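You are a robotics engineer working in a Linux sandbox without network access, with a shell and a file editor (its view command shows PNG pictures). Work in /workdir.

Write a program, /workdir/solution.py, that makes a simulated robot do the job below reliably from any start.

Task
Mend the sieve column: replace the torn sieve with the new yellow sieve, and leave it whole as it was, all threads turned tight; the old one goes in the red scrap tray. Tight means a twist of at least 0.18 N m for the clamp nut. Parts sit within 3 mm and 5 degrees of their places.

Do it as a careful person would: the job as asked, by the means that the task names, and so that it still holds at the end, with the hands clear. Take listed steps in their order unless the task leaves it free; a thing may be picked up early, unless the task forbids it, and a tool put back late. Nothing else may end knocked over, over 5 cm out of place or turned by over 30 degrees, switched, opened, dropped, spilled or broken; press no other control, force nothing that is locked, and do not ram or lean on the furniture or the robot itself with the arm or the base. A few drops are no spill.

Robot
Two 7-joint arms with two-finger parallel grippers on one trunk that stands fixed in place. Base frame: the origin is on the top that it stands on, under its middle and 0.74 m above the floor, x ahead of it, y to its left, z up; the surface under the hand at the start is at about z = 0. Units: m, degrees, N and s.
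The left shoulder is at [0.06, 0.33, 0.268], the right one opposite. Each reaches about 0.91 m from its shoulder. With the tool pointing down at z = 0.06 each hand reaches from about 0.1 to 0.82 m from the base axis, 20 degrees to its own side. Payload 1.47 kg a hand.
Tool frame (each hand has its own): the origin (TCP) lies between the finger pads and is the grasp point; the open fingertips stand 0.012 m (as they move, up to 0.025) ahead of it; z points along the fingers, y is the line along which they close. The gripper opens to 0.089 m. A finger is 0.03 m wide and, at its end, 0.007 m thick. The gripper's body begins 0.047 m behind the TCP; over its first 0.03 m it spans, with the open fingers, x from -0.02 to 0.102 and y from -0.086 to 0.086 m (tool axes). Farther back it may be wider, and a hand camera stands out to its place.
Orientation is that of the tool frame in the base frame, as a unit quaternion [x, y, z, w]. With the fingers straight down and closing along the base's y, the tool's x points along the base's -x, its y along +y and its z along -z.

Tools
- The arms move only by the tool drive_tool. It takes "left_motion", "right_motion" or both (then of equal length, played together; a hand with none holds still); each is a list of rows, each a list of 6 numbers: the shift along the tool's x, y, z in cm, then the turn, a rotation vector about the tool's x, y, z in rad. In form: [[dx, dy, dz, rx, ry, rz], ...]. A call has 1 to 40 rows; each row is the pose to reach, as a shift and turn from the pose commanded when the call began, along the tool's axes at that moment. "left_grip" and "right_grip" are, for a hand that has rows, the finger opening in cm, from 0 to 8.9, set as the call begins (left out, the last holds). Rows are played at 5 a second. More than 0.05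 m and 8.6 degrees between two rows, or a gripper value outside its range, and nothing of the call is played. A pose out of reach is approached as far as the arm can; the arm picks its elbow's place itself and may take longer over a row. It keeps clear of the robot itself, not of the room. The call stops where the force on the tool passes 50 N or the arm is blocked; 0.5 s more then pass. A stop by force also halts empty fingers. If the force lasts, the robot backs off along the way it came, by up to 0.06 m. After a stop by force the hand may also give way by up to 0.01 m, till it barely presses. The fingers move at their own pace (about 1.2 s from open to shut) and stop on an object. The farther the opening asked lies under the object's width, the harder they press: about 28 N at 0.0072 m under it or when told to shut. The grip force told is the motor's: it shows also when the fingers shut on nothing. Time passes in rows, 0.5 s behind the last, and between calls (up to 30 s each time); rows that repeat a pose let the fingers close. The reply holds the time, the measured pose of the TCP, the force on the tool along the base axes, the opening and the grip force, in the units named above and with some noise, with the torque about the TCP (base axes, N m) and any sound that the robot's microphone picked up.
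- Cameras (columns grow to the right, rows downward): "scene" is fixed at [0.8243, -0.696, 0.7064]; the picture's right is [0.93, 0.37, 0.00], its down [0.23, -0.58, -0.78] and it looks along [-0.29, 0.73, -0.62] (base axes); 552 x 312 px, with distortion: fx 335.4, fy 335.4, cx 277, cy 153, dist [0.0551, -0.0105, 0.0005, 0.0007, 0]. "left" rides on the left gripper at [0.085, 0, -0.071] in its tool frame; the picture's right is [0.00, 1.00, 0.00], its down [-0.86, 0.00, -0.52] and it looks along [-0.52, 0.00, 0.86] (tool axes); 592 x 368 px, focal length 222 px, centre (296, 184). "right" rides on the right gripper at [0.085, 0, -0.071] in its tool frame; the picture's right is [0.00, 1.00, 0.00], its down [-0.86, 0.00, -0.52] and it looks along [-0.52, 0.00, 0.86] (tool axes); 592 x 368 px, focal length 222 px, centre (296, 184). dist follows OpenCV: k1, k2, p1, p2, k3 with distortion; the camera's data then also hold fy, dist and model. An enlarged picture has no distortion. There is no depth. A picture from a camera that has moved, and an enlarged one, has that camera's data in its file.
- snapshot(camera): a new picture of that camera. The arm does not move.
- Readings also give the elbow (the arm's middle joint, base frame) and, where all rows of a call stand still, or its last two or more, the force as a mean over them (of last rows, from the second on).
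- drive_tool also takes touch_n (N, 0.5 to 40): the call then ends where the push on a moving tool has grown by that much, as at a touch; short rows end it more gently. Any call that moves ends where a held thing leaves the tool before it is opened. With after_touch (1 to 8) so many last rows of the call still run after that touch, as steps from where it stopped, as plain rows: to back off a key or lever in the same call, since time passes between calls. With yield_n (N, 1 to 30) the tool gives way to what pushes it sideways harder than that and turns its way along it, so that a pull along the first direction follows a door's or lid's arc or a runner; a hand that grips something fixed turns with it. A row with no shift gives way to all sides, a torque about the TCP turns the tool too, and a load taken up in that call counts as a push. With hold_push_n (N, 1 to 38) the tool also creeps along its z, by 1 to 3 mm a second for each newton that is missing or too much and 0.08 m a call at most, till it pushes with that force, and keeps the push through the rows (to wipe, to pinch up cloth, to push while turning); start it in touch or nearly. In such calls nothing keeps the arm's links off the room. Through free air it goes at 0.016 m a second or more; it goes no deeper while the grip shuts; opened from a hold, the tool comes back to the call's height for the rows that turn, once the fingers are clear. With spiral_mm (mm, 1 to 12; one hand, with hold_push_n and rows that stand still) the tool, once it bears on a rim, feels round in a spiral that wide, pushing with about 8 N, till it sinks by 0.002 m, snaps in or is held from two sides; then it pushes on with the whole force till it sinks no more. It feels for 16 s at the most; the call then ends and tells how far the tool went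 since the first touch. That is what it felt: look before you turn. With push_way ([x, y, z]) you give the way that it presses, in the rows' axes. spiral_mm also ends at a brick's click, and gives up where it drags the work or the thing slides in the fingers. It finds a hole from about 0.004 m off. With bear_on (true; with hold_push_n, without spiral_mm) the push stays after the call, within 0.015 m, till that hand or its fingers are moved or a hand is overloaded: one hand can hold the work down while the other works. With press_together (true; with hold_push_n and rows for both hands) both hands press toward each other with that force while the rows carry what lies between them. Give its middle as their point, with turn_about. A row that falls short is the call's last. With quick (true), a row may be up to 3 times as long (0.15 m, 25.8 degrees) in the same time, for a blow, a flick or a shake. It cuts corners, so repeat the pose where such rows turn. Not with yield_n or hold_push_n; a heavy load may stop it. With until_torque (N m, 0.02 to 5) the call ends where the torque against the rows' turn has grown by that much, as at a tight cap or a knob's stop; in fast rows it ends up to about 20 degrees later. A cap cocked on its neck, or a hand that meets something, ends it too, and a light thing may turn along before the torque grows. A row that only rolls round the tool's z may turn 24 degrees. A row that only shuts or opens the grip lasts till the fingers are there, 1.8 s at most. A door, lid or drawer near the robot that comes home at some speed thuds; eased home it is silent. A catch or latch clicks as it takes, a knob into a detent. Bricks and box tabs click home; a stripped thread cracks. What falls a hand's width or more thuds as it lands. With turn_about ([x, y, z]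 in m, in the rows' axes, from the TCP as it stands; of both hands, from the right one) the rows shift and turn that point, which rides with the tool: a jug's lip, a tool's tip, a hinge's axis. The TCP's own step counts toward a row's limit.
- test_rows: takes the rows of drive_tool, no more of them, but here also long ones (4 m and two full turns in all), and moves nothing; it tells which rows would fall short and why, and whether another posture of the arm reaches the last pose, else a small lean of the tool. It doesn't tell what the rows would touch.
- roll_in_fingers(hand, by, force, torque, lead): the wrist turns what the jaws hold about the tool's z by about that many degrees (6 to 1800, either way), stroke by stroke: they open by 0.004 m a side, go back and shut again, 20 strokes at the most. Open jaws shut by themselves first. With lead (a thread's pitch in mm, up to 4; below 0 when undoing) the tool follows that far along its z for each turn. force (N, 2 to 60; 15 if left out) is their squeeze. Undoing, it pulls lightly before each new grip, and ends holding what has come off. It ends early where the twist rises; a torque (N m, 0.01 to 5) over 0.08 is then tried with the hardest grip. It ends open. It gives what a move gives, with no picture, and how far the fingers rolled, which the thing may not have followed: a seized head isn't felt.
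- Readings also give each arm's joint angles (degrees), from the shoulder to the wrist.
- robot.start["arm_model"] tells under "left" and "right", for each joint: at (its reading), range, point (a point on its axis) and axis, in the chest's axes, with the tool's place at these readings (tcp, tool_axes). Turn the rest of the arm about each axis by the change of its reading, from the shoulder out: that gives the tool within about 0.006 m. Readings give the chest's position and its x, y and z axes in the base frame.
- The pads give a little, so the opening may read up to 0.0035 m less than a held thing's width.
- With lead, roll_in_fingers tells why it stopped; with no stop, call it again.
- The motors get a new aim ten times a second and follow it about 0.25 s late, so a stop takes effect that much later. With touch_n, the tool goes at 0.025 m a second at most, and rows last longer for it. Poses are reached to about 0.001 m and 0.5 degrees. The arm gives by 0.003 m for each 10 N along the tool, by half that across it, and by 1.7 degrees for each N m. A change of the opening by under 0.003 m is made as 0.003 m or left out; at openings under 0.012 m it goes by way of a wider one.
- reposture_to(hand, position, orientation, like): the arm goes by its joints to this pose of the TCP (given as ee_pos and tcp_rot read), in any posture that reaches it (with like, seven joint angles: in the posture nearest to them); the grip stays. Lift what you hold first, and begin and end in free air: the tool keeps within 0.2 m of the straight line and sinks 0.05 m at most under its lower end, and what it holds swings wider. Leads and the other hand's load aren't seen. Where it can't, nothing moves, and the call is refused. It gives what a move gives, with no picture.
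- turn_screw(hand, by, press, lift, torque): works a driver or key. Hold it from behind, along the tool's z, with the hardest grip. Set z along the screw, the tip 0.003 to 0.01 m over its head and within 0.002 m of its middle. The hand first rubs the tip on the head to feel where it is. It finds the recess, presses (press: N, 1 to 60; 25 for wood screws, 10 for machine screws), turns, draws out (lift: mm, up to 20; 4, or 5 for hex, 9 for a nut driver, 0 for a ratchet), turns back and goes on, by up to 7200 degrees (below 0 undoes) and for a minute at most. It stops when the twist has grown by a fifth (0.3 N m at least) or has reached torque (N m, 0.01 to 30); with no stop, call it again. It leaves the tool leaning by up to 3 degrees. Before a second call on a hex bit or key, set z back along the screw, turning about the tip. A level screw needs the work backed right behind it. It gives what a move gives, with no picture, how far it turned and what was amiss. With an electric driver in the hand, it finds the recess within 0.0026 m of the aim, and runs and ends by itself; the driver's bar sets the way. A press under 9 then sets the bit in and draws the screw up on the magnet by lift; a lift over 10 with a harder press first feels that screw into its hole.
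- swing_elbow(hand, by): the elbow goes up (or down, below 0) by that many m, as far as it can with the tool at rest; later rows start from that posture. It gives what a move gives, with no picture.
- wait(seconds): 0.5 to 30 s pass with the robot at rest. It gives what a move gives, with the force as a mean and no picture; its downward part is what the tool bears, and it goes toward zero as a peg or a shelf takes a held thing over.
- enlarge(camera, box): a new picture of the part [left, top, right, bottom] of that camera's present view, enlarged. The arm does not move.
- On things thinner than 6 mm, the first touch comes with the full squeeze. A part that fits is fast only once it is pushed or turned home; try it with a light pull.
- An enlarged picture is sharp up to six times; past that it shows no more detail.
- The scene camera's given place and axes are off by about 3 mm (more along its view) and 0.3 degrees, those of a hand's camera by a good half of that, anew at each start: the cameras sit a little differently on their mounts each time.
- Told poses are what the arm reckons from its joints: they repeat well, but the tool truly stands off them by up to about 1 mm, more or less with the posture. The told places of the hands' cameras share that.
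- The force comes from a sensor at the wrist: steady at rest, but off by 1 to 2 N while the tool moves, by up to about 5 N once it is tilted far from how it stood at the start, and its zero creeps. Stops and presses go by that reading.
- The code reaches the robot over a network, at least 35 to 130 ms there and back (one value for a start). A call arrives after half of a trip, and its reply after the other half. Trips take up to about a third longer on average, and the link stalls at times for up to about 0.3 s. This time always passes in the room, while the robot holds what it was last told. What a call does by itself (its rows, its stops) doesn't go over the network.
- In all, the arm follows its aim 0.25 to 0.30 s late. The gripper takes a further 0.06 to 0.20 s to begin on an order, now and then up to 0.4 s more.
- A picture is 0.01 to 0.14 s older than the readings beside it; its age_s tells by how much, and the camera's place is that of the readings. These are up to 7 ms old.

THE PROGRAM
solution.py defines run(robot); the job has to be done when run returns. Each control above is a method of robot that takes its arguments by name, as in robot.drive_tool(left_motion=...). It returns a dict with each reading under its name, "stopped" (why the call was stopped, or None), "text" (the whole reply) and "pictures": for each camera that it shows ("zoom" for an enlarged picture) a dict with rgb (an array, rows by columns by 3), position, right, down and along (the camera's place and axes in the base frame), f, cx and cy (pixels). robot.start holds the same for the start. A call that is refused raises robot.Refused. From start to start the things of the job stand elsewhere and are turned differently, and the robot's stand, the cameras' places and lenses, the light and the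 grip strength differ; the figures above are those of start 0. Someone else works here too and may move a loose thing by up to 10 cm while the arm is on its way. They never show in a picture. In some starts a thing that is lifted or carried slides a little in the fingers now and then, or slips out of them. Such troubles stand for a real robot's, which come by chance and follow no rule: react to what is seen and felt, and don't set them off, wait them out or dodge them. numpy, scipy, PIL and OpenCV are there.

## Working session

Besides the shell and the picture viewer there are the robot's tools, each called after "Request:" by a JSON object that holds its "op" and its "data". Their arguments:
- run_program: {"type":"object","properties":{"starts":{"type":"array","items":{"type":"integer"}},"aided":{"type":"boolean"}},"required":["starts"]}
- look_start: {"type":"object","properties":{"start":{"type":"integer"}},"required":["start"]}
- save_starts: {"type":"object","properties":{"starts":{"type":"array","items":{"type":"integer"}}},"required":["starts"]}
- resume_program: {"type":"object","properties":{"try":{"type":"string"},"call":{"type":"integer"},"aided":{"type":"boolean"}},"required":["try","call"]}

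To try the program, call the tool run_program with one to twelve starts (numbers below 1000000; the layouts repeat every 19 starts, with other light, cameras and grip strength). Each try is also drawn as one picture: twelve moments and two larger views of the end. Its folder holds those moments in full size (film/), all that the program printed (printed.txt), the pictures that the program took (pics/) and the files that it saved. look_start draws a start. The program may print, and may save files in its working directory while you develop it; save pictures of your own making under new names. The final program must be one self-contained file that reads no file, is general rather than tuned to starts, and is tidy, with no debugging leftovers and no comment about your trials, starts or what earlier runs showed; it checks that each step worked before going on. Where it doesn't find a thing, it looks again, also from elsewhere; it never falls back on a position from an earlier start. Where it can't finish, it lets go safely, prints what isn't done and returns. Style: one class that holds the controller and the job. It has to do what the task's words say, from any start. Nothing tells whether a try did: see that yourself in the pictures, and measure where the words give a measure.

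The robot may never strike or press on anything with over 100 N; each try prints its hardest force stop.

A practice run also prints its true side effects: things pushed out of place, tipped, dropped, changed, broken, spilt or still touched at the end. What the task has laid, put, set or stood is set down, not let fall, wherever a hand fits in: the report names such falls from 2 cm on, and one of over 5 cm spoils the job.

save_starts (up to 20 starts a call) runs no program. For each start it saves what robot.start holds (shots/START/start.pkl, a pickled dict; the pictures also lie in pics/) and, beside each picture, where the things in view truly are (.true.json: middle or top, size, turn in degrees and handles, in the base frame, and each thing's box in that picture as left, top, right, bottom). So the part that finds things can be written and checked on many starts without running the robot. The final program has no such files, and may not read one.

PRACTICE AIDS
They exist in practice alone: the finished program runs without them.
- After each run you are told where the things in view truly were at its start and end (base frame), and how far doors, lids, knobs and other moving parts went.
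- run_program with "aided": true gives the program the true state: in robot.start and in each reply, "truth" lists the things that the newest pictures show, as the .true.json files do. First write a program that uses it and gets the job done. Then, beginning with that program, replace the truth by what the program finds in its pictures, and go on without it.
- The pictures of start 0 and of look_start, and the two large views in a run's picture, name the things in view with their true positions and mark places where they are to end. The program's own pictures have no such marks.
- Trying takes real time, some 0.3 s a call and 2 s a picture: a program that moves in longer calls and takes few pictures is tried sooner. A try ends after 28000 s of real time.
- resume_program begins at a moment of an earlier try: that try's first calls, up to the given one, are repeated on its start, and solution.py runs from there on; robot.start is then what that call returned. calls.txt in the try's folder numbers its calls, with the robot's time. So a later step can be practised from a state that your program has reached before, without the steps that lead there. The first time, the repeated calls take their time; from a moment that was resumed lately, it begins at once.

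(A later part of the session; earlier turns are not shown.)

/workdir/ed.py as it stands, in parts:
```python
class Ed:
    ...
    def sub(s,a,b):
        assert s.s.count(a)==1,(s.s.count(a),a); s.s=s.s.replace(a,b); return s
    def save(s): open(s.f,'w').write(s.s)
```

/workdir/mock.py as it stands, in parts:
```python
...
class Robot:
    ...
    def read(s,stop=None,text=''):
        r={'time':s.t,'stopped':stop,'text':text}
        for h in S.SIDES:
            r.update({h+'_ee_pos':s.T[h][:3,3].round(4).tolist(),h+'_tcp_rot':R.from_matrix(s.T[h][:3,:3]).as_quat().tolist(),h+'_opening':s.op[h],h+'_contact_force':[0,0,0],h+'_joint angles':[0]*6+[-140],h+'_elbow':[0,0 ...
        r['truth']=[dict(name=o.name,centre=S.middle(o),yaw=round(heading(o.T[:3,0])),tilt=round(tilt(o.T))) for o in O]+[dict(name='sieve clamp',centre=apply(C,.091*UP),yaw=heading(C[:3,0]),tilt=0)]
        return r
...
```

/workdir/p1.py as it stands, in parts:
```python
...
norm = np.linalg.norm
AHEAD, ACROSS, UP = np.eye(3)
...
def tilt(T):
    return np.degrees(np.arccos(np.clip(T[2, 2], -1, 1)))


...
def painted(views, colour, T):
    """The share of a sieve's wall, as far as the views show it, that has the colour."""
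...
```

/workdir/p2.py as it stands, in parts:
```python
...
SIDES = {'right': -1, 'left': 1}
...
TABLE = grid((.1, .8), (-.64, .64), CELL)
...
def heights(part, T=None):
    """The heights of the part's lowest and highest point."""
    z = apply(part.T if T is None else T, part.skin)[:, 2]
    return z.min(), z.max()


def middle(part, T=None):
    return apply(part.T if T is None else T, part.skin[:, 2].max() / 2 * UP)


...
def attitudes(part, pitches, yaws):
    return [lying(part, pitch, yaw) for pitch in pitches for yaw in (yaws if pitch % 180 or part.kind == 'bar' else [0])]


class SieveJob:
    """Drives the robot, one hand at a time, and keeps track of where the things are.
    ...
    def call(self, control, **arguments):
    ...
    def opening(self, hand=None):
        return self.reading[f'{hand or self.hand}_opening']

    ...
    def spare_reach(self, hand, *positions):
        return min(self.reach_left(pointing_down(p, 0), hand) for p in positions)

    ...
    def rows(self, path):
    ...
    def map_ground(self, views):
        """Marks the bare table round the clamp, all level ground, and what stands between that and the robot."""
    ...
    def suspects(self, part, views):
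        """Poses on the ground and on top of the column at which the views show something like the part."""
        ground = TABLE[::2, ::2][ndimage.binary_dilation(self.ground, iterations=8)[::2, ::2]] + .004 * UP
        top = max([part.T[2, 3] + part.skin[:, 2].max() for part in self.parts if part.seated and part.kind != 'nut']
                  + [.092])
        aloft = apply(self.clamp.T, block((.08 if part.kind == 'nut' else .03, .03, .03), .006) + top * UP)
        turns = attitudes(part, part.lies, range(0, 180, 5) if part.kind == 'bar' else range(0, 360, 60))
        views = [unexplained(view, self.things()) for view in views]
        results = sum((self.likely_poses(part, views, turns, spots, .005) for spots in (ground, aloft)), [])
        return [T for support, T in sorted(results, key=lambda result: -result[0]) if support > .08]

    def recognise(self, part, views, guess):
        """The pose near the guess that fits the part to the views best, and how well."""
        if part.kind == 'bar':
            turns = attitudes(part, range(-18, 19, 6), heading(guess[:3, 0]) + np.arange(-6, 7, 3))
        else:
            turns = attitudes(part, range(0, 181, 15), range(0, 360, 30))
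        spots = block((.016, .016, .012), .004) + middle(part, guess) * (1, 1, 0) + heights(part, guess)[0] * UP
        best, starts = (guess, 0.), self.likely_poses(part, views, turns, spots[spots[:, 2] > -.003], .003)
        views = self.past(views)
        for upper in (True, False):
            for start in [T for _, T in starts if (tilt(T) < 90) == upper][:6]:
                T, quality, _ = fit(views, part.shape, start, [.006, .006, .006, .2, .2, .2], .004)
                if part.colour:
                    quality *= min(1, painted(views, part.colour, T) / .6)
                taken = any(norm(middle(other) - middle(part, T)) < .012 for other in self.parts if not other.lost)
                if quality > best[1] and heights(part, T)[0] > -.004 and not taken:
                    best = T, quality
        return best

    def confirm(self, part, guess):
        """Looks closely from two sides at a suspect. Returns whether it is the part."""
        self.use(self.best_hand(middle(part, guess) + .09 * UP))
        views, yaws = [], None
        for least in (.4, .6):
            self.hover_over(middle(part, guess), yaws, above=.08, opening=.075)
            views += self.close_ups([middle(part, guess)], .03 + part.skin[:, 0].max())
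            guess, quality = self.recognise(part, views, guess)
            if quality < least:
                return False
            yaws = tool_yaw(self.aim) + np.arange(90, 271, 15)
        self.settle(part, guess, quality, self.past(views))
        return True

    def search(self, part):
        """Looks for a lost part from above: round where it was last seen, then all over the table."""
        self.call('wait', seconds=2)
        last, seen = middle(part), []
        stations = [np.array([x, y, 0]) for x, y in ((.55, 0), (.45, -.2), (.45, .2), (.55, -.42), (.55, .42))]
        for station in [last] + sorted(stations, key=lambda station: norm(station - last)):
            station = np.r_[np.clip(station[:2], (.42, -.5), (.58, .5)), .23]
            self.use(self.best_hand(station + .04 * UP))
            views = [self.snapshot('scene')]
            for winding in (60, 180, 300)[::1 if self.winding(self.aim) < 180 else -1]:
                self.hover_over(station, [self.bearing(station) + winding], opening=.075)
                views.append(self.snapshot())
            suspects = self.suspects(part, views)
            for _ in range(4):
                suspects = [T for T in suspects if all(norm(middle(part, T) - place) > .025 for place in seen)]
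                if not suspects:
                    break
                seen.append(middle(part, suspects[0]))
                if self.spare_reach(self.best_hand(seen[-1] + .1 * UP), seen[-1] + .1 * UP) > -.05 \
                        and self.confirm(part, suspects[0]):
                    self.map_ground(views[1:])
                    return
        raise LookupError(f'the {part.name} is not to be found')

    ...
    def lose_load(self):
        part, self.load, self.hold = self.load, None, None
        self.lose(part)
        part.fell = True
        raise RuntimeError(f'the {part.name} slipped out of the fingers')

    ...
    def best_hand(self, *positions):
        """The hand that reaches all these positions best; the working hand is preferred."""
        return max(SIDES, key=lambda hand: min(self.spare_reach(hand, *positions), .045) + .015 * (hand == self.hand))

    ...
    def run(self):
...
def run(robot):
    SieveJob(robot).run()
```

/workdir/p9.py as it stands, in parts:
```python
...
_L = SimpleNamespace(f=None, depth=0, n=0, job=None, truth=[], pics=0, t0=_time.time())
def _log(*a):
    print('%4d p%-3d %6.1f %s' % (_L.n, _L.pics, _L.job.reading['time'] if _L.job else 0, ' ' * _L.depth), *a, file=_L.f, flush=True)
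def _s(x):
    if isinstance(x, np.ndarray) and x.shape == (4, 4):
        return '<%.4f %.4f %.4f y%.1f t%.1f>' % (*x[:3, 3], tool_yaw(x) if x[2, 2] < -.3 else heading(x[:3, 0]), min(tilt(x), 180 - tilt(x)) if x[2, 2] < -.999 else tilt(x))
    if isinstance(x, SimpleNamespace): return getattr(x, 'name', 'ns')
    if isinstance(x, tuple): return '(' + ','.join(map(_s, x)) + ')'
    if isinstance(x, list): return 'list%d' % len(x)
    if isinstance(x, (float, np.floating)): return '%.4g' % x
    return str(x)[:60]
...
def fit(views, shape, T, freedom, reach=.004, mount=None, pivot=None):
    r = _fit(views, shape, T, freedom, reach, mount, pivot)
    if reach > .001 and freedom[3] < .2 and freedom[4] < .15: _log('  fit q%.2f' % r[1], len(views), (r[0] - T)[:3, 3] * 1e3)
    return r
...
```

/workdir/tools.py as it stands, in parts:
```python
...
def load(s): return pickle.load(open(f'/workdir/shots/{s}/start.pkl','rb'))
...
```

```bash
cd /workdir && cat mock.py; cat ed.py; cat vt.py
```

```text
"""dev only: crude kinematic stand-in for the robot.  python mock.py layout seed pdrop [skip]"""
import os; os.environ['OMP_NUM_THREADS']=os.environ['OPENBLAS_NUM_THREADS']='1'
import sys, numpy as np, cv2, tools, importlib
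cv2.setNumThreads(1)
from p1 import *
from vt import CAM
import solution as S
from scipy.spatial.transform import Rotation as R
lay,seed,pd=int(sys.argv[1]),int(sys.argv[2]),float(sys.argv[3]); rng=np.random.default_rng(seed)
tr=tools.truth(lay); st=tools.load(lay)
C=pose([*tr['sieve clamp']['centre'][:2],0],tr['sieve clamp']['yaw'])
def ob(name,kind,T,col,shape=None):
    p=S.make_part(name,kind,(0,0,0)) if kind else S.make_thing(name,shape); p.T=T; p.col=np.array(col,float); p.k=kind; p.thread=None; return p
K=(55,55,58); Y=(215,190,30)
O=[ob('clamp nut','nut',C@pose((x,0,.169)),K) for x in(-ROD,ROD)]
for n in O: n.thread=0.
O+=[ob('clamp bar','bar',C@pose((0,0,.159)),(150,155,165)),ob('sieve cover','cover',C@pose((0,0,.135)),K),ob('red sieve','sieve',C@pose((0,0,.11)),(190,50,40)),
    ob('torn sieve','sieve',C@pose((0,0,.086)),Y),ob('yellow sieve','sieve',pose([*tr['yellow sieve']['centre'][:2],.006],rng.uniform(0,360)),Y)]
t=tr.get('red scrap tray_top') or tr['red scrap tray']; TR=pose([*(t.get('top') or t['centre'])[:2],0],t['yaw'])
B=pose([*(np.array(tr['yellow sieve']['centre'][:2])+(-.038,.036)),0],90)
FIX=[(BASE[:2],C,(100,110,125)),([BASE[2]],C,(225,225,225)),([BASE[3]],C,(40,90,180)),([BASE[4]],C,(40,140,80)),(BASE[5:],C,(140,140,135)),
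     (TRAY+[box((-.066,.066),(-.066,.066),(0,.004))],TR,(180,45,45)),([box((-.07,.07),(-.12,.12),(0,.006))],B,(175,185,200)),
     ([box((.15,.25),(-.2,.2),(0,.26))],np.eye(4),(90,70,120))]
class Refused(Exception): pass
class Robot:
    Refused=Refused
    def __init__(s):
        s.T={h:pointing_down(st[h+'_ee_pos'],0) for h in S.SIDES}; s.op={h:.089 for h in S.SIDES}; s.held={h:None for h in S.SIDES}; s.t=0; s.dropin=None
        s.m={h:small_move(rng.normal(size=6)*([.001]*3+[.003]*3)) for h in S.SIDES}
        s.start=s.read(); s.start['pictures']={c:s.pic(c) for c in('scene','left','right')}
    def read(s,stop=None,text=''):
        r={'time':s.t,'stopped':stop,'text':text}
        for h in S.SIDES:
            r.update({h+'_ee_pos':s.T[h][:3,3].round(4).tolist(),h+'_tcp_rot':R.from_matrix(s.T[h][:3,:3]).as_quat().tolist(),h+'_opening':s.op[h],h+'_contact_force':[0,0,0],h+'_joint angles':[0]*6+[-140],h+'_elbow':[0,0,.5]})
        r['truth']=[dict(name=o.name,centre=S.middle(o),yaw=round(heading(o.T[:3,0])),tilt=round(tilt(o.T))) for o in O]+[dict(name='sieve clamp',centre=apply(C,.091*UP),yaw=heading(C[:3,0]),tilt=0)]
        return r
    def pic(s,cam,bx=None):
        if cam=='scene':
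            p={k:st['pictures']['scene'][k] for k in('position','right','down','along','f','cx','cy')}; W,H=552,312
            T=np.eye(4); T[:3,:3]=np.array([p['right'],p['down'],p['along']]).T; T[:3,3]=p['position']
        else:
            W,H=592,368; T=s.T[cam]@CAM; p=dict(position=T[:3,3],right=T[:3,0],down=T[:3,1],along=T[:3,2],f=221.8,cx=296.,cy=184.); T=T@s.m[cam]
        if bx is not None:
            k=W/(bx[2]-bx[0]); p.update(f=p['f']*k,cx=(p['cx']-bx[0])*k,cy=(p['cy']-bx[1])*k)
        u,v=np.meshgrid(np.arange(W)+.5,np.arange(H)+.5); D=np.stack([(u-p['cx'])/p['f'],(v-p['cy'])/p['f'],u*0+1],-1)@T[:3,:3].T
        e=T[:3,3]; dep=np.where(D[...,2]<-1e-3,-e[2]/np.minimum(D[...,2],-1e-3),9.); g=e+D*dep[...,None]
        im=np.where(((g[...,0]<.69)&(g[...,0]>-.2)&(abs(g[...,1])<.75)&(dep<9))[...,None],np.array([205.,198,170]),np.array([110.,105,100]))
        for sh,P,col,o in [(*f,None) for f in FIX]+[(o.shape,o.T,o.col,o) for o in O]+[(gripper(s.op[h])[:7 if h==cam else None],s.T[h],(30,30,30),None) for h in S.SIDES]:
            for so in sh:
                if so.half[2]==0: continue
                c=apply(inverse(T)@P,so.centre+so.half*np.array(list(product((-1,1),repeat=3))))
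                if c[:,2].max()<.005: continue
                px=c[:,:2]/np.maximum(c[:,2:],.005)*p['f']+(p['cx'],p['cy']); a=np.clip(px.min(0)-1,0,(W,H)).astype(int); b=np.clip(px.max(0)+2,0,(W,H)).astype(int)
                if (b<=a).any(): continue
                sl=np.s_[a[1]:b[1],a[0]:b[0]]; d=D[sl].reshape(-1,3)@P[:3,:3]; d[abs(d)<1e-9]=1e-9; q=np.tile(apply(inverse(P),e)-so.centre,(len(d),1))
                t0,t1=(-so.half-q)/d,(so.half-q)/d; lo=np.minimum(t0,t1); near,far=lo.max(1),np.maximum(t0,t1).min(1); f=np.array([.72,.55,1])[lo.argmax(1)]
                if so.bore is not None:
                    en,le=chord(q,d,so.half[0]); f=np.where(en>=near,.72,f); near=np.maximum(near,en); far=np.minimum(far,le)
                if so.bore:
                    en,le=chord(q,d,so.bore); i=(en<=near)&(le>=near); near=np.where(i,le,near); f=np.where(i,.55,f)
                cc=f[:,None]*np.array(col); h=q+d*near[:,None]+so.centre; r=np.hypot(h[:,0],h[:,1])
                sv=(o is not None and o.k=='sieve'); 
                if sv and so.bore is None or sv and so.bore==0: cc[:]=120
                z=h[:,2] if sv else (h[:,2]-.014)%.024 if P is C and so.half[0]==.03 else None
                if z is not None: cc[(r>.0299)&(z>.0105)&(z<.0235)&(abs(wrap(np.degrees(np.arctan2(h[:,1],h[:,0]))+90))<29)]=190
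                if o is not None and o.k=='nut': cc[r<.0042]=10
                if o is not None and o.k=='bar': cc[np.hypot(abs(h[:,0])-ROD,h[:,1])<.0056]=70
                hit=((near<far)&(near>0)).reshape(dep[sl].shape)&(near.reshape(dep[sl].shape)<dep[sl])
                dep[sl][hit]=near.reshape(hit.shape)[hit]; im[sl][hit]=cc.reshape(*hit.shape,3)[hit]
        p['rgb']=cv2.GaussianBlur(im.astype(np.uint8),(0,0),.7); return p
    def snapshot(s,camera): return {**s.read(),'pictures':{camera:s.pic(camera)}}
    def enlarge(s,camera,box): return {**s.read(),'pictures':{'zoom':s.pic(camera,box)}}
    def wait(s,seconds): s.t+=seconds; return s.read()
    def test_rows(s,**k):
        assert len(list(k.values())[0])<=40
        return s.read(text='every row is in reach' if rng.random()<.7 else 'short')
    def roll_in_fingers(s,hand,**k):
        s.op[hand]=.0356; n=min(O[:2],key=lambda n:norm((n.T-s.T[hand])[:3,3])); return s.read(text='rose to the torque' if n.thread is not None and n.thread<.0006 else 'no')
    def floor(s,o,T):
        l=apply(inverse(C),S.middle(o,T)); z=S.heights(o,T)[0]
        if o.k=='nut' and np.hypot(abs(l[0])-ROD,l[1])<.003 and z>.15: return .177
        if o.k!='nut' and np.hypot(*l[:2])<.003 and z>.07: return {'bar':.159,'cover':.135}.get(o.k,.11 if o.name[0]=='r' else .086)
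        if abs(l[0])<.09 and abs(l[1])<.048: return .01
        return .004 if abs(apply(inverse(TR),T[:3,3])[:2]).max()<.07 else .006 if (abs(apply(inverse(B),T[:3,3])[:2])<(.07,.12)).all() else 0
    def land(s,o,pitch,xy,yaw):
        T=shifted(S.lying(o,pitch,yaw),[*xy,0])@pose(yaw=0 if o.k=='bar' else rng.uniform(0,360)); o.T=shifted(T,s.floor(o,T)*UP)
    def drive_tool(s,touch_n=None,until_torque=None,**k):
        h='left' if 'left_motion' in k else 'right'; rows=np.array(k[h+'_motion']); assert 1<=len(rows)<=40
        T0=prev=s.T[h]; g=k.get(h+'_grip'); s.t+=.5
        if g is not None:
            assert 0<=g<=8.9001,g; g/=100
            if s.held[h] and g>s.op[h]:
                o=s.held[h][0]; s.held[h]=None; fall=S.heights(o)[0]-s.floor(o,o.T)
                if o.thread is None:
                    if fall>.006: print('FALL',o.name,fall)
                    t=tilt(o.T)
                    if t<3: o.T=shifted(levelled(o.T),-fall*UP)
                    else: s.land(o,0 if t<{'nut':25,'sieve':70,'cover':70}.get(o.k,90) else min(o.lies[1:],key=lambda p:abs(p-t)),S.middle(o)[:2]+rng.normal(size=2)*.006,heading(o.T[:3,2]))
                    if o.k=='nut' and s.floor(o,o.T)>.17: o.thread=.0084; o.T=shifted(o.T,.0004*UP)
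            if not s.held[h]:
                for o in O:
                    L=apply(inverse(T0)@o.T,o.skin); i=(abs(L[:,0])<.015)&(L[:,2]<fingertip(o.width))&(L[:,2]>-.02)&(abs(L[:,1])<s.op[h]/2)
                    if i.sum()>2 and g<np.ptp(L[i,1]) and (not s.held[h] or o.T[2,3]>s.held[h][0].T[2,3]): s.held[h]=(o,inverse(T0)@o.T,o.width if abs(np.ptp(L[i,1])-o.width)<.003 else np.ptp(L[i,1]))
                if s.held[h] and s.held[h][0].thread is None:
                    o,H,w=s.held[h]; c=apply(H,o.waist*UP); a=H[:3,2]*(1,0,1); H=shifted(small_move(np.r_[0,0,0,swing(H[:3,2],a/norm(a))])@shifted(H,-c),c*(1,0,1)); s.held[h]=(o,H,w)
                s.op[h]=s.held[h][2] if s.held[h] else g
                s.dropin=rng.uniform(.01,.3) if s.held[h] and rng.random()<pd else None
        for r in rows:
            T=T0@small_move(np.r_[r[:3]/100,r[3:]]); d=inverse(prev)@T; a=angle_between(prev,T); s.t+=.2
            assert norm(d[:3,3])<=.05 and (a<=8.6 or a<=24 and tilt(d)<.01),(norm(d[:3,3]),a)
            if s.held[h]:
                o,H,_=s.held[h]; N=T@H
                if o.thread is not None:
                    th=o.thread-heading(d[:3,0])/360*.00125
                    if th<0 and a>1:
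                        if until_torque: return s.read('the torque grew')
                    th=np.clip(th,0,.0084); o.T=shifted(o.T,(th-o.thread)*UP); o.thread=th
                    if a<1 and T[2,3]>prev[2,3]+.0005:
                        if th<.0083: return s.read("touch on the row's line")
                        o.thread=None
                else:
                    over=s.floor(o,N)-S.heights(o,N)[0]
                    if over>.0008 and T[2,3]<prev[2,3]:
                        if not touch_n: print('CRASH',o.name,over)
                        s.T[h]=shifted(T,over*UP); o.T=s.T[h]@H; return s.read("touch on the row's line")
                    o.T=N
                    if s.dropin is not None:
                        s.dropin-=norm(d[:3,3])
                        if s.dropin<0:
                            for _ in range(99):
                                xy=N[:2,3]+rng.normal(size=2)*.05
                                if .38<xy[0]<.66 and distance(BASE[1:],apply(inverse(C),[[*xy,.03]]))[0]>{'bar':.08,'nut':.018}.get(o.k,.036) and distance(TRAY,apply(inverse(TR),[[*xy,.01]]))[0]>(.08 if o.k=='bar' else .035) and all(norm(x.T[:2,3]-xy)>.06+.06*('bar' in(o.k,x.k)) for x in O if x is not o): break
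                            s.land(o,rng.choice(o.lies),xy,rng.uniform(0,360)); s.held[h]=None; s.op[h]=0; s.T[h]=T; S._log('DROP',o.name,S._s(o.T),round(tilt(o.T)))
                            return s.read('the held thing left the tool')
            if touch_n and apply(T,skin(gripper(s.op[h])[:2]))[:,2].min()<0: s.T[h]=prev; return s.read("touch on the row's line")
            s.T[h]=prev=T
        return s.read()
os.makedirs(f'mk/{lay}_{seed}',exist_ok=True); os.chdir(f'mk/{lay}_{seed}'); rb=Robot(); S.run(rb)
print(lay,seed,'t',round(rb.t),[(o.name[:7],np.round(apply(inverse(TR if o.name[0]=='t' else C),o.T[:3,3])*1e3).astype(int).tolist()) for o in O])
class Ed:
    def __init__(s,f): s.f=f; s.s=open(f).read()
    def rep(s,a,b,new):
        i=s.s.index(a); j=s.s.index(b,i+1); s.s=s.s[:i]+new+s.s[j:]; return s
    def sub(s,a,b):
        assert s.s.count(a)==1,(s.s.count(a),a); s.s=s.s.replace(a,b); return s
    def save(s): open(s.f,'w').write(s.s)
import json,glob,sys,numpy as np,cv2,tools
import p1
from p1 import *
np.set_printoptions(precision=4,suppress=True,linewidth=170)
CAM=np.eye(4); CAM[:3,:3]=np.array([[0,1,0],[-.8572,0,-.515],[-.515,0,.8572]]).T; CAM[:3,3]=[.085,0,-.071]
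def lv(run,n,op=None,mount=np.zeros(6),cam=None):
    f=sorted(glob.glob(f'/workdir/{run}/pics/{n:03d}_{cam or "*"}.png'))[0]
    p=json.load(open(f[:-4]+'.json')); p['rgb']=cv2.imread(f)[:,:,::-1]
    v=make_view(p,cam,mount,[])
    v.tool=v.told@inverse(CAM)
    if op is not None: v.blockers=[(gripper(op)[:7],v.tool)]
    return v
def draw(v,items,k=2,spacing=.001):
    im=cv2.resize(np.clip(255*(v.rgb/255)**.7,0,255).astype(np.uint8)[:,:,::-1],None,fx=k,fy=k,interpolation=cv2.INTER_CUBIC)
    for i,(sh,T) in enumerate(items):
        for u in visible_edges(v,sh,T,spacing)[1]:
            cv2.circle(im,tuple(int(x) for x in np.round(((u+.5)*k-.5)*16)),16,[(255,0,255),(0,255,0),(255,255,0)][i%3],-1,cv2.LINE_AA,4)
    return im
def show(T): return '%s yaw %.2f tilt %.2f'%(T[:3,3],heading(T[:3,0]),tilt(T))
def nums(run):
    return [(int(f.split('/')[-1][:3]),f.split('_')[-1][:-4]) for f in sorted(glob.glob(f'/workdir/{run}/pics/*.png'))]
def handpics(run): return [n for n,k in nums(run) if k!='scene' and n>1]
def pk(run,k):
    """file number of the k-th picture taken (p-number in log.txt)"""
    return [n for n,c in nums(run) if n>0][k-1]
```

```bash
cd /workdir && ls runs | tail -30; ls runs/015_start19 runs/015_start19/film | head -40; python - <<'E'
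import cv2,numpy as np,glob
ims=[]
for s in (19,21,23,28):
    a=cv2.imread(f'runs/015_start{s}/pics/000_scene.png'); m=cv2.imread(f'runs/015_start{s}/map_dev.png')
    m=cv2.resize(m,(552,312),interpolation=cv2.INTER_NEAREST)
    ims.append(np.hstack([a,m]))
cv2.imwrite('v/a.png',np.vstack(ims))
E
```

```text
007_start4
007_start5
008_start1
009_start1
010_start1
011_start19
011_start20
011_start21
011_start22
011_start23
011_start24
011_start25
011_start26
011_start27
011_start28
011_start29
011_start30
012_start20
012_start24
012_start27
012_start30
013_start19
013_start20
014_start20
015_start19
015_start20
015_start21
015_start22
015_start23
015_start28
runs/015_start19:
calls.txt
film
film.png
log.txt
map_dev.png
pics
printed.txt
solution.py

runs/015_start19/film:
00_0s.png
01_51s.png
02_95s.png
03_122s.png
04_181s.png
05_256s.png
06_362s.png
07_492s.png
08_677s.png
09_795s.png
10_946s.png
11_1061s.png
```

View /workdir/v/a.png

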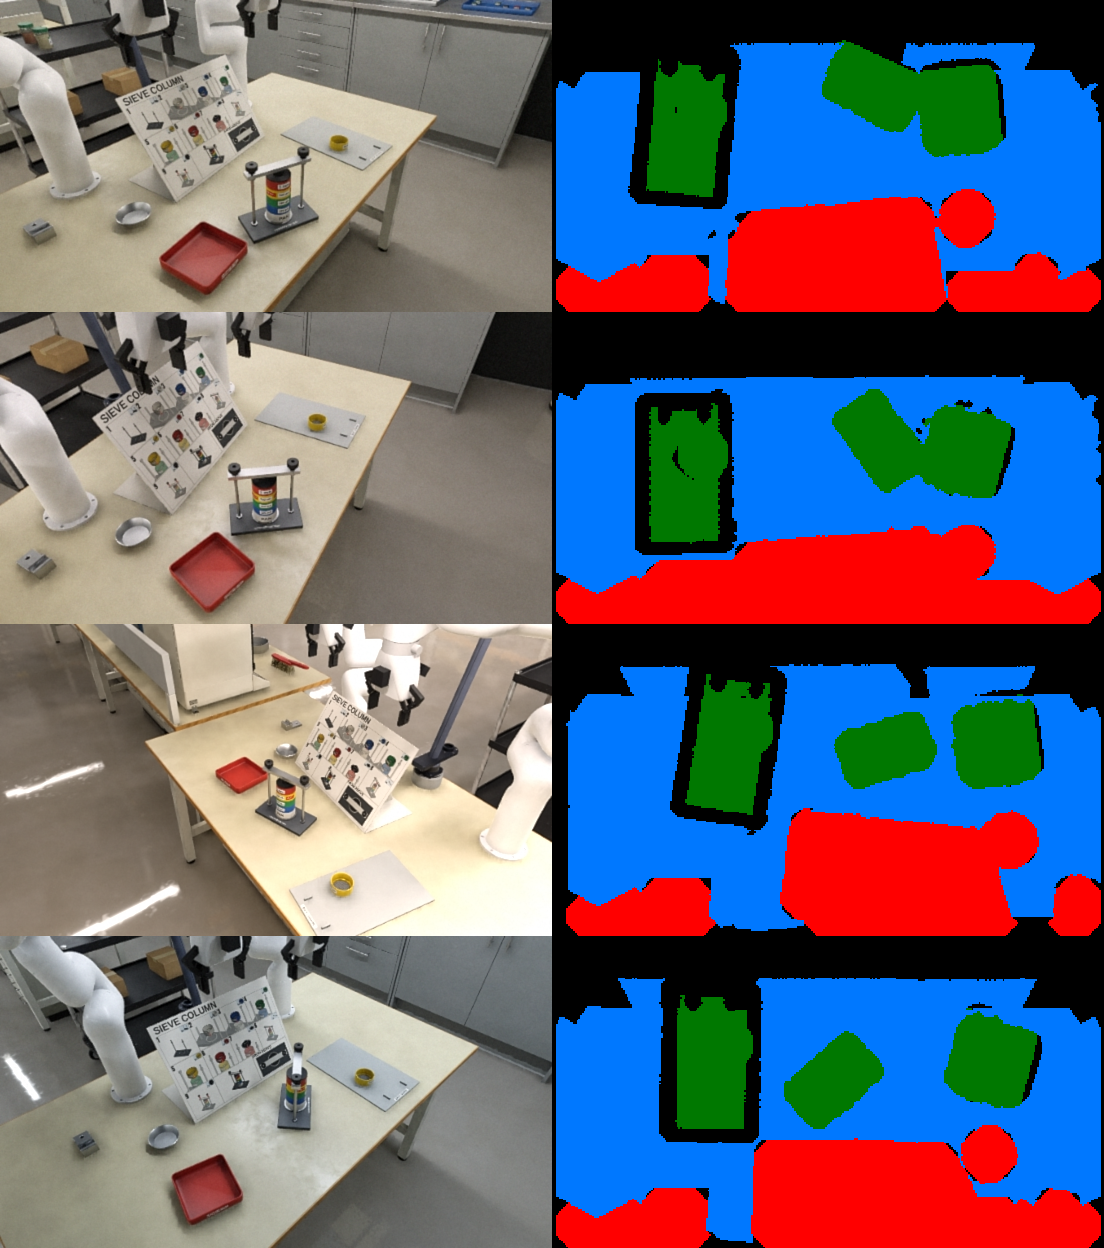

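```bash
cd /workdir && python - <<'E'
from ed import Ed
e=Ed('p2.py')
e.sub("""        ground = TABLE[::2, ::2][ndimage.binary_dilation(self.ground, iterations=8)[::2, ::2]] + .004 * UP
""","""        ground = ndimage.binary_dilation(self.ground, iterations=8) & (self.tall_distance > -.02)
        ground = TABLE[::2, ::2][ground[::2, ::2]] + .004 * UP
""")
e.sub("""            turns = attitudes(part, range(0, 181, 15), range(0, 360, 30))
""","""            turns = attitudes(part, range(15, 180, 15), range(0, 360, 30)) + attitudes(part, part.lies, range(15, 360, 30))
""")
e.sub("""        for upper in (True, False):
            for start in [T for _, T in starts if (tilt(T) < 90) == upper][:6]:
                T, quality, _ = fit(views, part.shape, start, [.006, .006, .006, .2, .2, .2], .004)
                if part.colour:
                    quality *= min(1, painted(views, part.colour, T) / .6)
                taken = any(norm(middle(other) - middle(part, T)) < .012 for other in self.parts if not other.lost)
                if quality > best[1] and heights(part, T)[0] > -.004 and not taken:
                    best = T, quality
        return best
""","""        bands = [[T for _, T in starts if round(tilt(T) / 45) == band][:4] for band in range(5)]
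        for start in sum(bands, [guess] + [T for _, T in starts[4:8]]):
            T, quality, _ = fit(views, part.shape, start, [.006, .006, .006, .2, .2, .2], .004)
            if part.colour:
                quality *= min(1, painted(views, part.colour, T) / .6)
            taken = any(norm(middle(other) - middle(part, T)) < .012 for other in self.parts if not other.lost)
            if quality > best[1] and heights(part, T)[0] > -.004 and not taken:
                best = T, quality
        return best
""")
e.sub("for least in (.4, .6):","for least in (.33, .6):")
e.sub("""            suspects = self.suspects(part, views)
            for _ in range(4):
                suspects = [T for T in suspects if all(norm(middle(part, T) - place) > .025 for place in seen)]
                if not suspects:
                    break
                seen.append(middle(part, suspects[0]))
                if self.spare_reach(self.best_hand(seen[-1] + .1 * UP), seen[-1] + .1 * UP) > -.05 \\
                        and self.confirm(part, suspects[0]):
                    self.map_ground(views[1:])
                    return
""","""            suspects = [T for T in self.suspects(part, views) if sum(norm(middle(part, T) - place) < .025 for place in seen) < 2
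                        and max(self.spare_reach(hand, middle(part, T) + .1 * UP) for hand in SIDES) > -.05]
            for _ in range(4):
                if suspects:
                    seen.append(middle(part, suspects[0]))
                    if self.confirm(part, suspects[0]):
                        self.map_ground(views[1:])
                        return
                    suspects = [T for T in suspects if norm(middle(part, T) - seen[-1]) > .025]
""")
e.save()
E
cat > e_drop.py <<'E'


# ---- dev: induced drops in calm starts
_IDS = %s
def _main(job):
    pos = np.array(job.robot.start['pictures']['left']['position'])
    sid = min(_IDS, key=lambda s: norm(np.array(_IDS[s]) - pos))
    if norm(np.array(_IDS[sid]) - pos) > 1e-4: sid = None
    _L.job = job; _log('START', sid)
    if sid is not None:
        rng = np.random.default_rng(sid + _SEED); state = SimpleNamespace(left=None, n=0)
        take, drive = SieveJob.take, SieveJob.drive
        def take2(self, *a):
            take(self, *a)
            state.left = rng.uniform(0, .25) if rng.random() < _PDROP and state.n < _MAXD else None
        def drive2(self, path, grip=None, **o):
            if self.load and state.left is not None and not o:
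                prev = self.aim
                for i, T in enumerate(path):
                    state.left -= norm((T - prev)[:3, 3]); prev = T
                    if state.left < 0:
                        state.left = None; state.n += 1
                        drive(self, path[:i + 1], grip)
                        _log('INDUCED DROP', self.load.name, _s(self.load.T))
                        self.call('drive_tool', **self.rows([self.aim] * 3), **{self.hand + '_grip': 100 * self.opening() + .5})
                        self.lose_load()
            if not self.load: state.left = None
            return drive(self, path, grip, **o)
        SieveJob.take, SieveJob.drive = take2, drive2
    job.run()
E
cat > build.py <<'E'
import sys,json
# python build.py seed pdrop maxd ids...
ids={int(s):json.load(open(f'/workdir/runs/011_start{s}/pics/000_left.json'))['position'] for s in sys.argv[4:]}
t=open('p1.py').read()+open('p2.py').read()+open('p9.py').read()
if ids: t+=open('e_drop.py').read()%repr(ids)+f'_SEED, _PDROP, _MAXD = {sys.argv[1]}, {sys.argv[2]}, {sys.argv[3]}\n'
open('solution.py','w').write(t); print(ids)
E
cat runs/011_start19/pics/000_left.json; cat runs/015_start19/pics/000_left.json | head -c 300; python build.py 0 0 0; (python mock.py 1 1 .5 & python mock.py 2 2 .5; wait) 2>&1 | tail
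```

```text
{"position": [0.2858, 0.1267, 0.4613], "right": [0.0069, 1.0, 0.0008], "down": [0.8582, -0.0063, 0.5134], "along": [0.5134, -0.0028, -0.8582], "f": 221.8, "cx": 296.0, "cy": 184.0, "age_s": 0.12}{"position": [0.2858, 0.1267, 0.4613], "right": [0.0069, 1.0, 0.0008], "down": [0.8582, -0.0063, 0.5134], "along": [0.5134, -0.0028, -0.8582], "f": 221.8, "cx": 296.0, "cy": 184.0, "age_s": 0.12}{}
Stopped: the hand has no room to take the clamp nut. Not done: screw on the clamp nut, screw on the clamp nut, check on the torn sieve
1 1 t 669 [('clamp n', [-60, -1, 10]), ('clamp n', [156, 11, 0]), ('clamp b', [0, 0, 159]), ('sieve c', [0, 0, 135]), ('red sie', [0, 0, 110]), ('torn si', [0, 0, 4]), ('yellow ', [0, 0, 86])]
Stopped: the hand has no room to take the clamp nut. Not done: screw on the clamp nut, screw on the clamp nut, check on the torn sieve
2 2 t 851 [('clamp n', [-65, -11, 10]), ('clamp n', [121, 23, 14]), ('clamp b', [0, 0, 159]), ('sieve c', [0, 0, 135]), ('red sie', [0, 0, 110]), ('torn si', [0, -15, 34]), ('yellow ', [0, 0, 86])]
```

```bash
cd /workdir; grep -n -E '!!|DROP|release|lower|FALL' mk/1_1/log.txt | tail -32 | cut -c1-170; grep -n -B14 -m1 'no room' mk/1_1/log.txt | cut -c1-200
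```

```text
183: 205 p84   290.9     !! travel the red sieve slipped out of the fingers
226: 247 p106  344.4    lower 8.035e-05 [0, 0, 0] [-0.0145 -0.0403]
227: 247 p106  344.4    release right
264: 275 p119  372.1    lower 0.0001724 [0, 0, 0] [-0.0107 -0.0106]
265: 275 p119  372.1    release left
297: 294 p128  388.2      DROP red sieve <0.3922 -0.1430 0.0000 y-146.7 t0.0> 0
299: 295 p128  392.1      !! travel the red sieve slipped out of the fingers
344: 334 p147  443.2    lower 0.000118 [0, 0, 0] [ 0.0518 -0.0419]
345: 334 p147  443.2    release left
378: 360 p160  463.7    lower 0.0001965 [0, 0, 0] [-0.0005  0.003 ]
379: 360 p160  463.7    release left
413: 391 p179  485.5    lower 0.0001969 [0, 0, 0] [ 0.0523 -0.0125]
414: 391 p179  485.5    release left
438: 408 p188  498.1      DROP clamp nut <0.5221 -0.0818 0.0067 y9.2 t57.0> 57
440: 409 p188  500.6      !! travel the clamp nut slipped out of the fingers
471: 436 p198  537.5      lower 0.00105 [0, 0, 0] [0.0703 0.0274]
472: 436 p198  537.5      release left
495: 446 p201  548.8      DROP clamp nut <0.4126 -0.0930 0.0000 y38.1 t0.0> 0
497: 447 p201  550.5      !! travel the clamp nut slipped out of the fingers
530: 477 p214  588.7     lower 5.028e-05 [0, 0, 0] [-0.0578 -0.0253]
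531: 477 p214  588.7     release left
568: 498 p226  610.3      !! plan_turn the hand has no room to take the clamp nut
577: 502 p227  615.4      !! plan_turn the hand has no room to take the clamp nut
586: 506 p228  620.5      !! plan_turn the hand has no room to take the clamp nut
595: 510 p229  625.6      !! plan_turn the hand has no room to take the clamp nut
604: 514 p230  630.7      !! plan_turn the hand has no room to take the clamp nut
613: 518 p231  635.8      !! plan_turn the hand has no room to take the clamp nut
622: 522 p232  640.9      !! plan_turn the hand has no room to take the clamp nut
631: 526 p233  646.0      !! plan_turn the hand has no room to take the clamp nut
640: 530 p234  651.1      !! plan_turn the hand has no room to take the clamp nut
649: 534 p235  656.2      !! plan_turn the hand has no room to take the clamp nut
658: 538 p236  661.5      !! plan_turn the hand has no room to take the clamp nut
554- 495 p224  609.2     recognise (<0.5801 0.0589 0.0102 y-0.0 t0.5>,0.7909) TRUE d=[-0.  -0.   0.2] yaw 9 tilt 0
555- 495 p224  609.2       fit q0.79 2 [ 0.093   0.0793 -0.0243]
556- 495 p224  609.2    confirm -> True
557- 496 p224  610.3   travel <0.5801 0.0590 0.1612 y152.0 t0.0> [-0.0486 -0.0114  0.0443] q7 -140 elb 0.50
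558- 497 p225  610.3      fit q0.78 1 [-0.0115 -0.0264  0.5424]
559- 497 p225  610.3      fit q0.78 1 [ 0.1797 -0.0774 -0.0422]
560- 497 p225  610.3   measure clamp nut True <0.5803 0.0589 0.0107 y-0.0 t0.0>  TRUE d=[ 0.2 -0.1  0.7] yaw 9 tilt 0
561- 497 p225  610.3  screw_on -> False
562- 497 p225  610.3  screw_on left clamp nut
563- 497 p225  610.3   put_on left clamp nut
564- 498 p226  610.3       fit q0.78 1 [-0.1655  0.0726  0.1239]
565- 498 p226  610.3       fit q0.78 1 [ 0.1692 -0.075  -0.1108]
566- 498 p226  610.3    measure clamp nut True <0.5803 0.0589 0.0107 y-0.0 t0.0>  TRUE d=[ 0.2 -0.1  0.7] yaw 9 tilt 0
567- 498 p226  610.3    turn left clamp nut list12 list1
568: 498 p226  610.3      !! plan_turn the hand has no room to take the clamp nut
```

```bash
cd /workdir && sed -n 512,552p mk/1_1/log.txt | cut -c1-170
```

```text
 461 p207  572.8     confirm -> True
 462 p208  572.8       fit q0.83 1 [-0.6548  0.3079  0.0591]
 462 p208  572.8       fit q0.79 1 [ 0.7048 -0.3346  0.0484]
 462 p208  572.8    measure clamp nut True <0.4127 -0.0931 0.0001 y29.8 t0.0>  TRUE d=[ 0.1 -0.   0.1] yaw 38 tilt 0
 462 p208  572.8    plan -> (<0.4127 -0.0931 0.0281 y122.8 t0.0>,<0.5839 0.0537 0.1690 y47.8 t0.0>)
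 462 p208  572.8    take left clamp nut <0.4127 -0.0931 0.0281 y122.8 t0.0> 0.0276
 463 p208  574.3     travel <0.4127 -0.0931 0.0731 y122.8 t0.0> [-0.064  -0.0329 -0.0288] q7 -140 elb 0.50
 464 p209  574.3        fit q0.81 1 [-0.4643  0.6809 -0.3528]
 464 p209  574.3        fit q0.79 1 [ 0.4136 -0.6663  0.2408]
 464 p209  574.3     measure clamp nut True <0.4126 -0.0931 0.0000 y29.8 t0.0>  TRUE d=[ 0. -0.  0.] yaw 38 tilt 0
 469 p210  580.7        fit q0.82 1 [-0.3923  0.5797 -0.3115]
 469 p210  580.7     measure_hold True [-0.7325  0.0153 28.2947] [ 0.0597  0.0002 -0.9982] TRUE d=[-0.   0.  -0.3] yaw 38 tilt 0
 469 p210  580.7    insert left <0.5839 0.0537 0.1690 y47.8 t0.0>
 470 p210  585.4     travel <0.5832 0.0543 0.2263 y140.8 t176.6> [-0.0631 -0.0466  0.0121] q7 -140 elb 0.50
 471 p211  585.4        fit q0.76 1 [ 0.018   0.0079 -0.0638]
 471 p211  585.4     measure_hold True [-0.7274 -0.0022 28.3589] [ 0.0617 -0.0002 -0.9981] TRUE d=[-0.1  0.  -0.4] yaw 56 tilt 3
 474 p214  585.4        fit q0.70 3 [0.1383 0.131  0.    ]
 474 p214  585.4     measure_clamp <0.5351 0.0982 0.0000 y137.9 t0.0> TRUE d=[0.1 0.2 0. ] yaw 138.0 tilt 0 
 477 p214  588.7     lower 5.028e-05 [0, 0, 0] [-0.0578 -0.0253]
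 477 p214  588.7     release left
 479 p214  591.3   put_on -> False
 479 p214  591.3  screw_on -> False
 479 p214  591.3  screw_on left clamp nut
 482 p217  591.3      fit q0.74 3 [-0.0202  0.0195  0.    ]
 482 p217  591.3   measure_clamp <0.5351 0.0982 0.0000 y137.8 t0.0> TRUE d=[0.1 0.2 0. ] yaw 138.0 tilt 0 
 483 p218  591.3      fit q0.28 1 [-3.8503  0.4444 -4.8312]
 483 p218  591.3      fit q0.32 1 [-2.3412 -0.9223 -3.9593]
 483 p218  591.3      fit q0.31 1 [-2.2311 -4.1848 -0.7971]
 483 p218  591.3      fit q0.29 1 [ 2.7871 -1.0878  4.1143]
 483 p218  591.3      fit q0.31 1 [ 1.1454  2.852  -0.3968]
 483 p218  591.3      fit q0.24 1 [3.5663 3.6947 5.0127]
 483 p218  591.3      fit q0.22 1 [-4.6889  5.645  -8.1565]
 483 p218  591.3   measure clamp nut False <0.5840 0.0539 0.1771 y47.8 t0.0> seated TRUE d=[  3.8  -5.1 167.1] yaw 9 tilt 0
 483 p218  591.3   search left clamp nut
 486 p219  596.8    travel <0.5800 0.0539 0.2700 y32.0 t0.0> [ 0.     -0.0608  0.    ] q7 -140 elb 0.50
 488 p220  600.7    travel <0.5800 0.0539 0.2700 y152.0 t0.0> [ 0.     -0.0608  0.    ] q7 -140 elb 0.50
 490 p221  604.6    travel <0.5800 0.0539 0.2700 y-88.0 t0.0> [ 0.     -0.0608  0.    ] q7 -140 elb 0.50
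 491 p222  604.6    suspects 789 [7, 7, 137, 98, 205, 117, 5, 304] [[0.58, 0.059, 0.02], [0.412, 0.194, 0.01]]
 491 p222  604.6    confirm left clamp nut <0.5800 0.0560 0.0040 y0.0 t0.0>
 492 p222  605.5     travel <0.5800 0.0560 0.2345 y-88.0 t0.0> [-0. -0. -0.] q7 -140 elb 0.50
 493 p223  605.5     recognise (<0.5802 0.0587 0.0126 y0.0 t4.1>,0.8561) TRUE d=[-0.   0.4  2.6] yaw 9 tilt 0
```

```bash
cd /workdir && grep -h 'measure_hold' runs/015_start19/log.txt runs/015_start21/log.txt | sed 's/.*measure_hold//' | cut -c1-120 | head -48
```

```text
 [ 0.2743  0.506  26.9787] [-0.02   -0.0039 -0.9998] TRUE d=[-0.3  0.7  0.9] yaw -161.0 tilt 0
 [ 0.194   0.481  27.1749] [-0.0223 -0.0039 -0.9997] TRUE d=[-0.  -0.2  0.9] yaw -152.0 tilt 1
 [ 0.6727  0.04   27.6591] [-0.0229  0.0022 -0.9997] TRUE d=[-0.5  0.2  1.2] yaw -154.0 tilt 0
 [ 0.674  -0.26   27.6629] [-0.021   0.0032 -0.9998] TRUE d=[-0.8 -0.3  0.4] yaw -145.0 tilt 1
 [-0.4793  0.4841 26.1637] [-0.0074  0.0003 -1.    ] TRUE d=[0.5 0.3 0.7] yaw 66.0 tilt 0
 [-1.1357  0.5011 26.8127] [ 0.0052  0.0012 -1.    ] TRUE d=[ 0.1 -1.1 -1.1] yaw 75.0 tilt 0
 [-0.047   0.094  29.7443] [ 0.0047  0.0009 -1.    ] TRUE d=[-0.  0.  1.] yaw 66.0 tilt 0
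 [-0.3977  0.2686 29.8386] [ 0.0079  0.0022 -1.    ] TRUE d=[ 0.2 -0.3  1.1] yaw 60.0 tilt 0
 [ 0.1683  0.3447 29.3534] [-0.002  -0.0006 -1.    ] TRUE d=[-0.1 -0.2  0.9] yaw 66.0 tilt 0
 [ 0.0657  0.1315 29.3114] [ 0.0003 -0.0008 -1.    ] TRUE d=[ 0.2 -0.3  1.1] yaw 48.0 tilt 0
 [ 1.5401  1.7776 29.5988] [-0.0299 -0.0374 -0.9989] TRUE d=[0.5 0.5 1. ] yaw 85.0 tilt 0
 [ 1.4867  1.6399 29.3204] [-0.0309 -0.0382 -0.9988] TRUE d=[ 0.6 -0.3  1.7] yaw 67.0 tilt 3
 [ 1.6664  1.779  29.5601] [-0.0297 -0.0418 -0.9987] TRUE d=[ 0.5 -0.3  1.6] yaw 66.0 tilt 3
 [ 1.9352  1.7314 28.6196] [-0.0334 -0.044  -0.9985] TRUE d=[ 0.8 -0.5  0.9] yaw 66.0 tilt 3
 [ 1.4673  2.121  29.1655] [-0.0337 -0.0446 -0.9984] TRUE d=[ 0.9 -0.   1. ] yaw 66.0 tilt 3
 [ 2.3626  1.9731 29.3198] [-0.0337 -0.0425 -0.9985] TRUE d=[ 1.3 -1.   0.9] yaw 68.0 tilt 3
 [ 2.2274  2.0909 29.3183] [-0.0368 -0.0436 -0.9984] TRUE d=[ 0.2 -0.9  1.3] yaw 68.0 tilt 3
 [ 1.7621  1.7042 29.2437] [-0.0255 -0.0409 -0.9988] TRUE d=[ 0.  -0.4  1. ] yaw 48.0 tilt 3
 [-0.3994  0.0079 28.7901] [ 0.01    0.0055 -0.9999] TRUE d=[ 0.8 -0.4  1.5] yaw 47.0 tilt 0
 [ 0.0937  0.0298 28.8002] [ 0.0098  0.0066 -0.9999] TRUE d=[1.1 0.3 0.6] yaw 68.0 tilt 3
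 [-0.0368 -0.0118 28.7074] [ 0.0061  0.01   -0.9999] TRUE d=[0.4 0.1 1. ] yaw 68.0 tilt 3
 [ 0.1125 -0.3305 28.941 ] [ 0.0045  0.0106 -0.9999] TRUE d=[0.3 0.5 1.1] yaw 68.0 tilt 4
 [ 0.3491 -0.4097 28.8273] [ 0.0036  0.011  -0.9999] TRUE d=[1.  0.8 0.8] yaw 68.0 tilt 3
 [-0.1066 -0.0749 28.669 ] [ 0.0046  0.0134 -0.9999] TRUE d=[0.7 0.7 1. ] yaw 68.0 tilt 4
 [ 0.0751 -0.2206 28.7583] [ 0.0039  0.0142 -0.9999] TRUE d=[1.1 0.7 0.5] yaw 68.0 tilt 4
 [-0.1468 -0.5879 28.967 ] [ 0.006   0.0173 -0.9998] TRUE d=[ 0.7 -0.   0.7] yaw 47.0 tilt 3
 [ 0.3083  0.1308 29.4453] [-0.0006 -0.0048 -1.    ] TRUE d=[ 0.2 -0.1  0.4] yaw 47.0 tilt 0
 [ 0.4848  0.1898 29.3123] [ 0.002  -0.0012 -1.    ] TRUE d=[ 0.1 -0.4  1. ] yaw 68.0 tilt 0
 [ 1.5077 -0.9737 30.1793] [-0.0278  0.0746 -0.9968] TRUE d=[-0.1  0.7  0.7] yaw 69.0 tilt 0
 [ 1.3642 -0.8238 30.509 ] [-0.0281  0.0739 -0.9969] TRUE d=[0.7 0.7 0.8] yaw 67.0 tilt 3
 [ 1.8679  0.0373 29.2696] [-0.0439  0.0239 -0.9988] TRUE d=[0.5 0.5 1. ] yaw 67.0 tilt 0
 [ 1.8815 -0.2085 29.0889] [-0.0429  0.0239 -0.9988] TRUE d=[0.3 0.4 0.7] yaw 67.0 tilt 3
 [ 1.8049 -0.1678 29.4886] [-0.0488  0.0247 -0.9985] TRUE d=[0.7 0.1 0.3] yaw 67.0 tilt 3
 [ 1.6429  0.045  28.4817] [-0.0449  0.0174 -0.9988] TRUE d=[ 0.7 -0.   0.8] yaw 67.0 tilt 0
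 [ 1.7591 -0.1037 28.8175] [-0.0428  0.0163 -0.9989] TRUE d=[1.2 0.6 0.7] yaw 67.0 tilt 3
 [ 0.7185 -0.7016 28.2681] [-0.0491 -0.0039 -0.9988] TRUE d=[ 0.7 -0.9  1.3] yaw 67.0 tilt 0
 [ 0.3786 -0.573  28.0391] [-0.0454 -0.0022 -0.999 ] TRUE d=[ 0.4 -0.7  0.4] yaw 67.0 tilt 3
 [-0.1566 -0.796  29.0137] [-0.0217 -0.0016 -0.9998] TRUE d=[ 0.6 -0.5  0.4] yaw 66.0 tilt 3
 [ 0.4519 -0.115  29.6669] [ 0.0052  0.0015 -1.    ] TRUE d=[-0.2  0.1  1.2] yaw 60.0 tilt 0
 [ 0.5976  0.1588 29.8485] [ 0.0052  0.0019 -1.    ] TRUE d=[-0.1 -0.2  0.9] yaw 66.0 tilt 0
 [-0.6827  0.5217 26.4087] [ 0.0087  0.0016 -1.    ] TRUE d=[ 0.1 -0.2 -0.5] yaw 75.0 tilt 0
 [-0.3545  0.298  26.2926] [ 0.0067  0.0018 -1.    ] TRUE d=[-0.3 -0.5  0.5] yaw 66.0 tilt 0
 [ 0.1229  0.6915 27.3023] [-0.0115  0.0016 -0.9999] TRUE d=[ 0.5 -0.2  1.2] yaw -152.0 tilt 0
 [ 0.2058  0.8274 27.1376] [-0.0105  0.0026 -0.9999] TRUE d=[ 0.7 -0.2  0.2] yaw -160.0 tilt 1
 [ 0.8277  0.5821 27.5497] [-0.0205  0.0014 -0.9998] TRUE d=[0.5 1.  0.5] yaw -145.0 tilt 0
 [ 0.7385  0.9227 27.164 ] [-0.016   0.0011 -0.9999] TRUE d=[0.7 0.2 1.1] yaw -154.0 tilt 1
 [ 0.2777 -0.1716 26.4181] [-0.0174 -0.001  -0.9998] TRUE d=[-0.5  0.9  0.5] yaw 179.0 tilt 0
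 [ 0.3307 -0.1065 26.5266] [-0.0166 -0.0004 -0.9999] TRUE d=[-0.2  0.6  0.9] yaw 174.0 tilt 1
```

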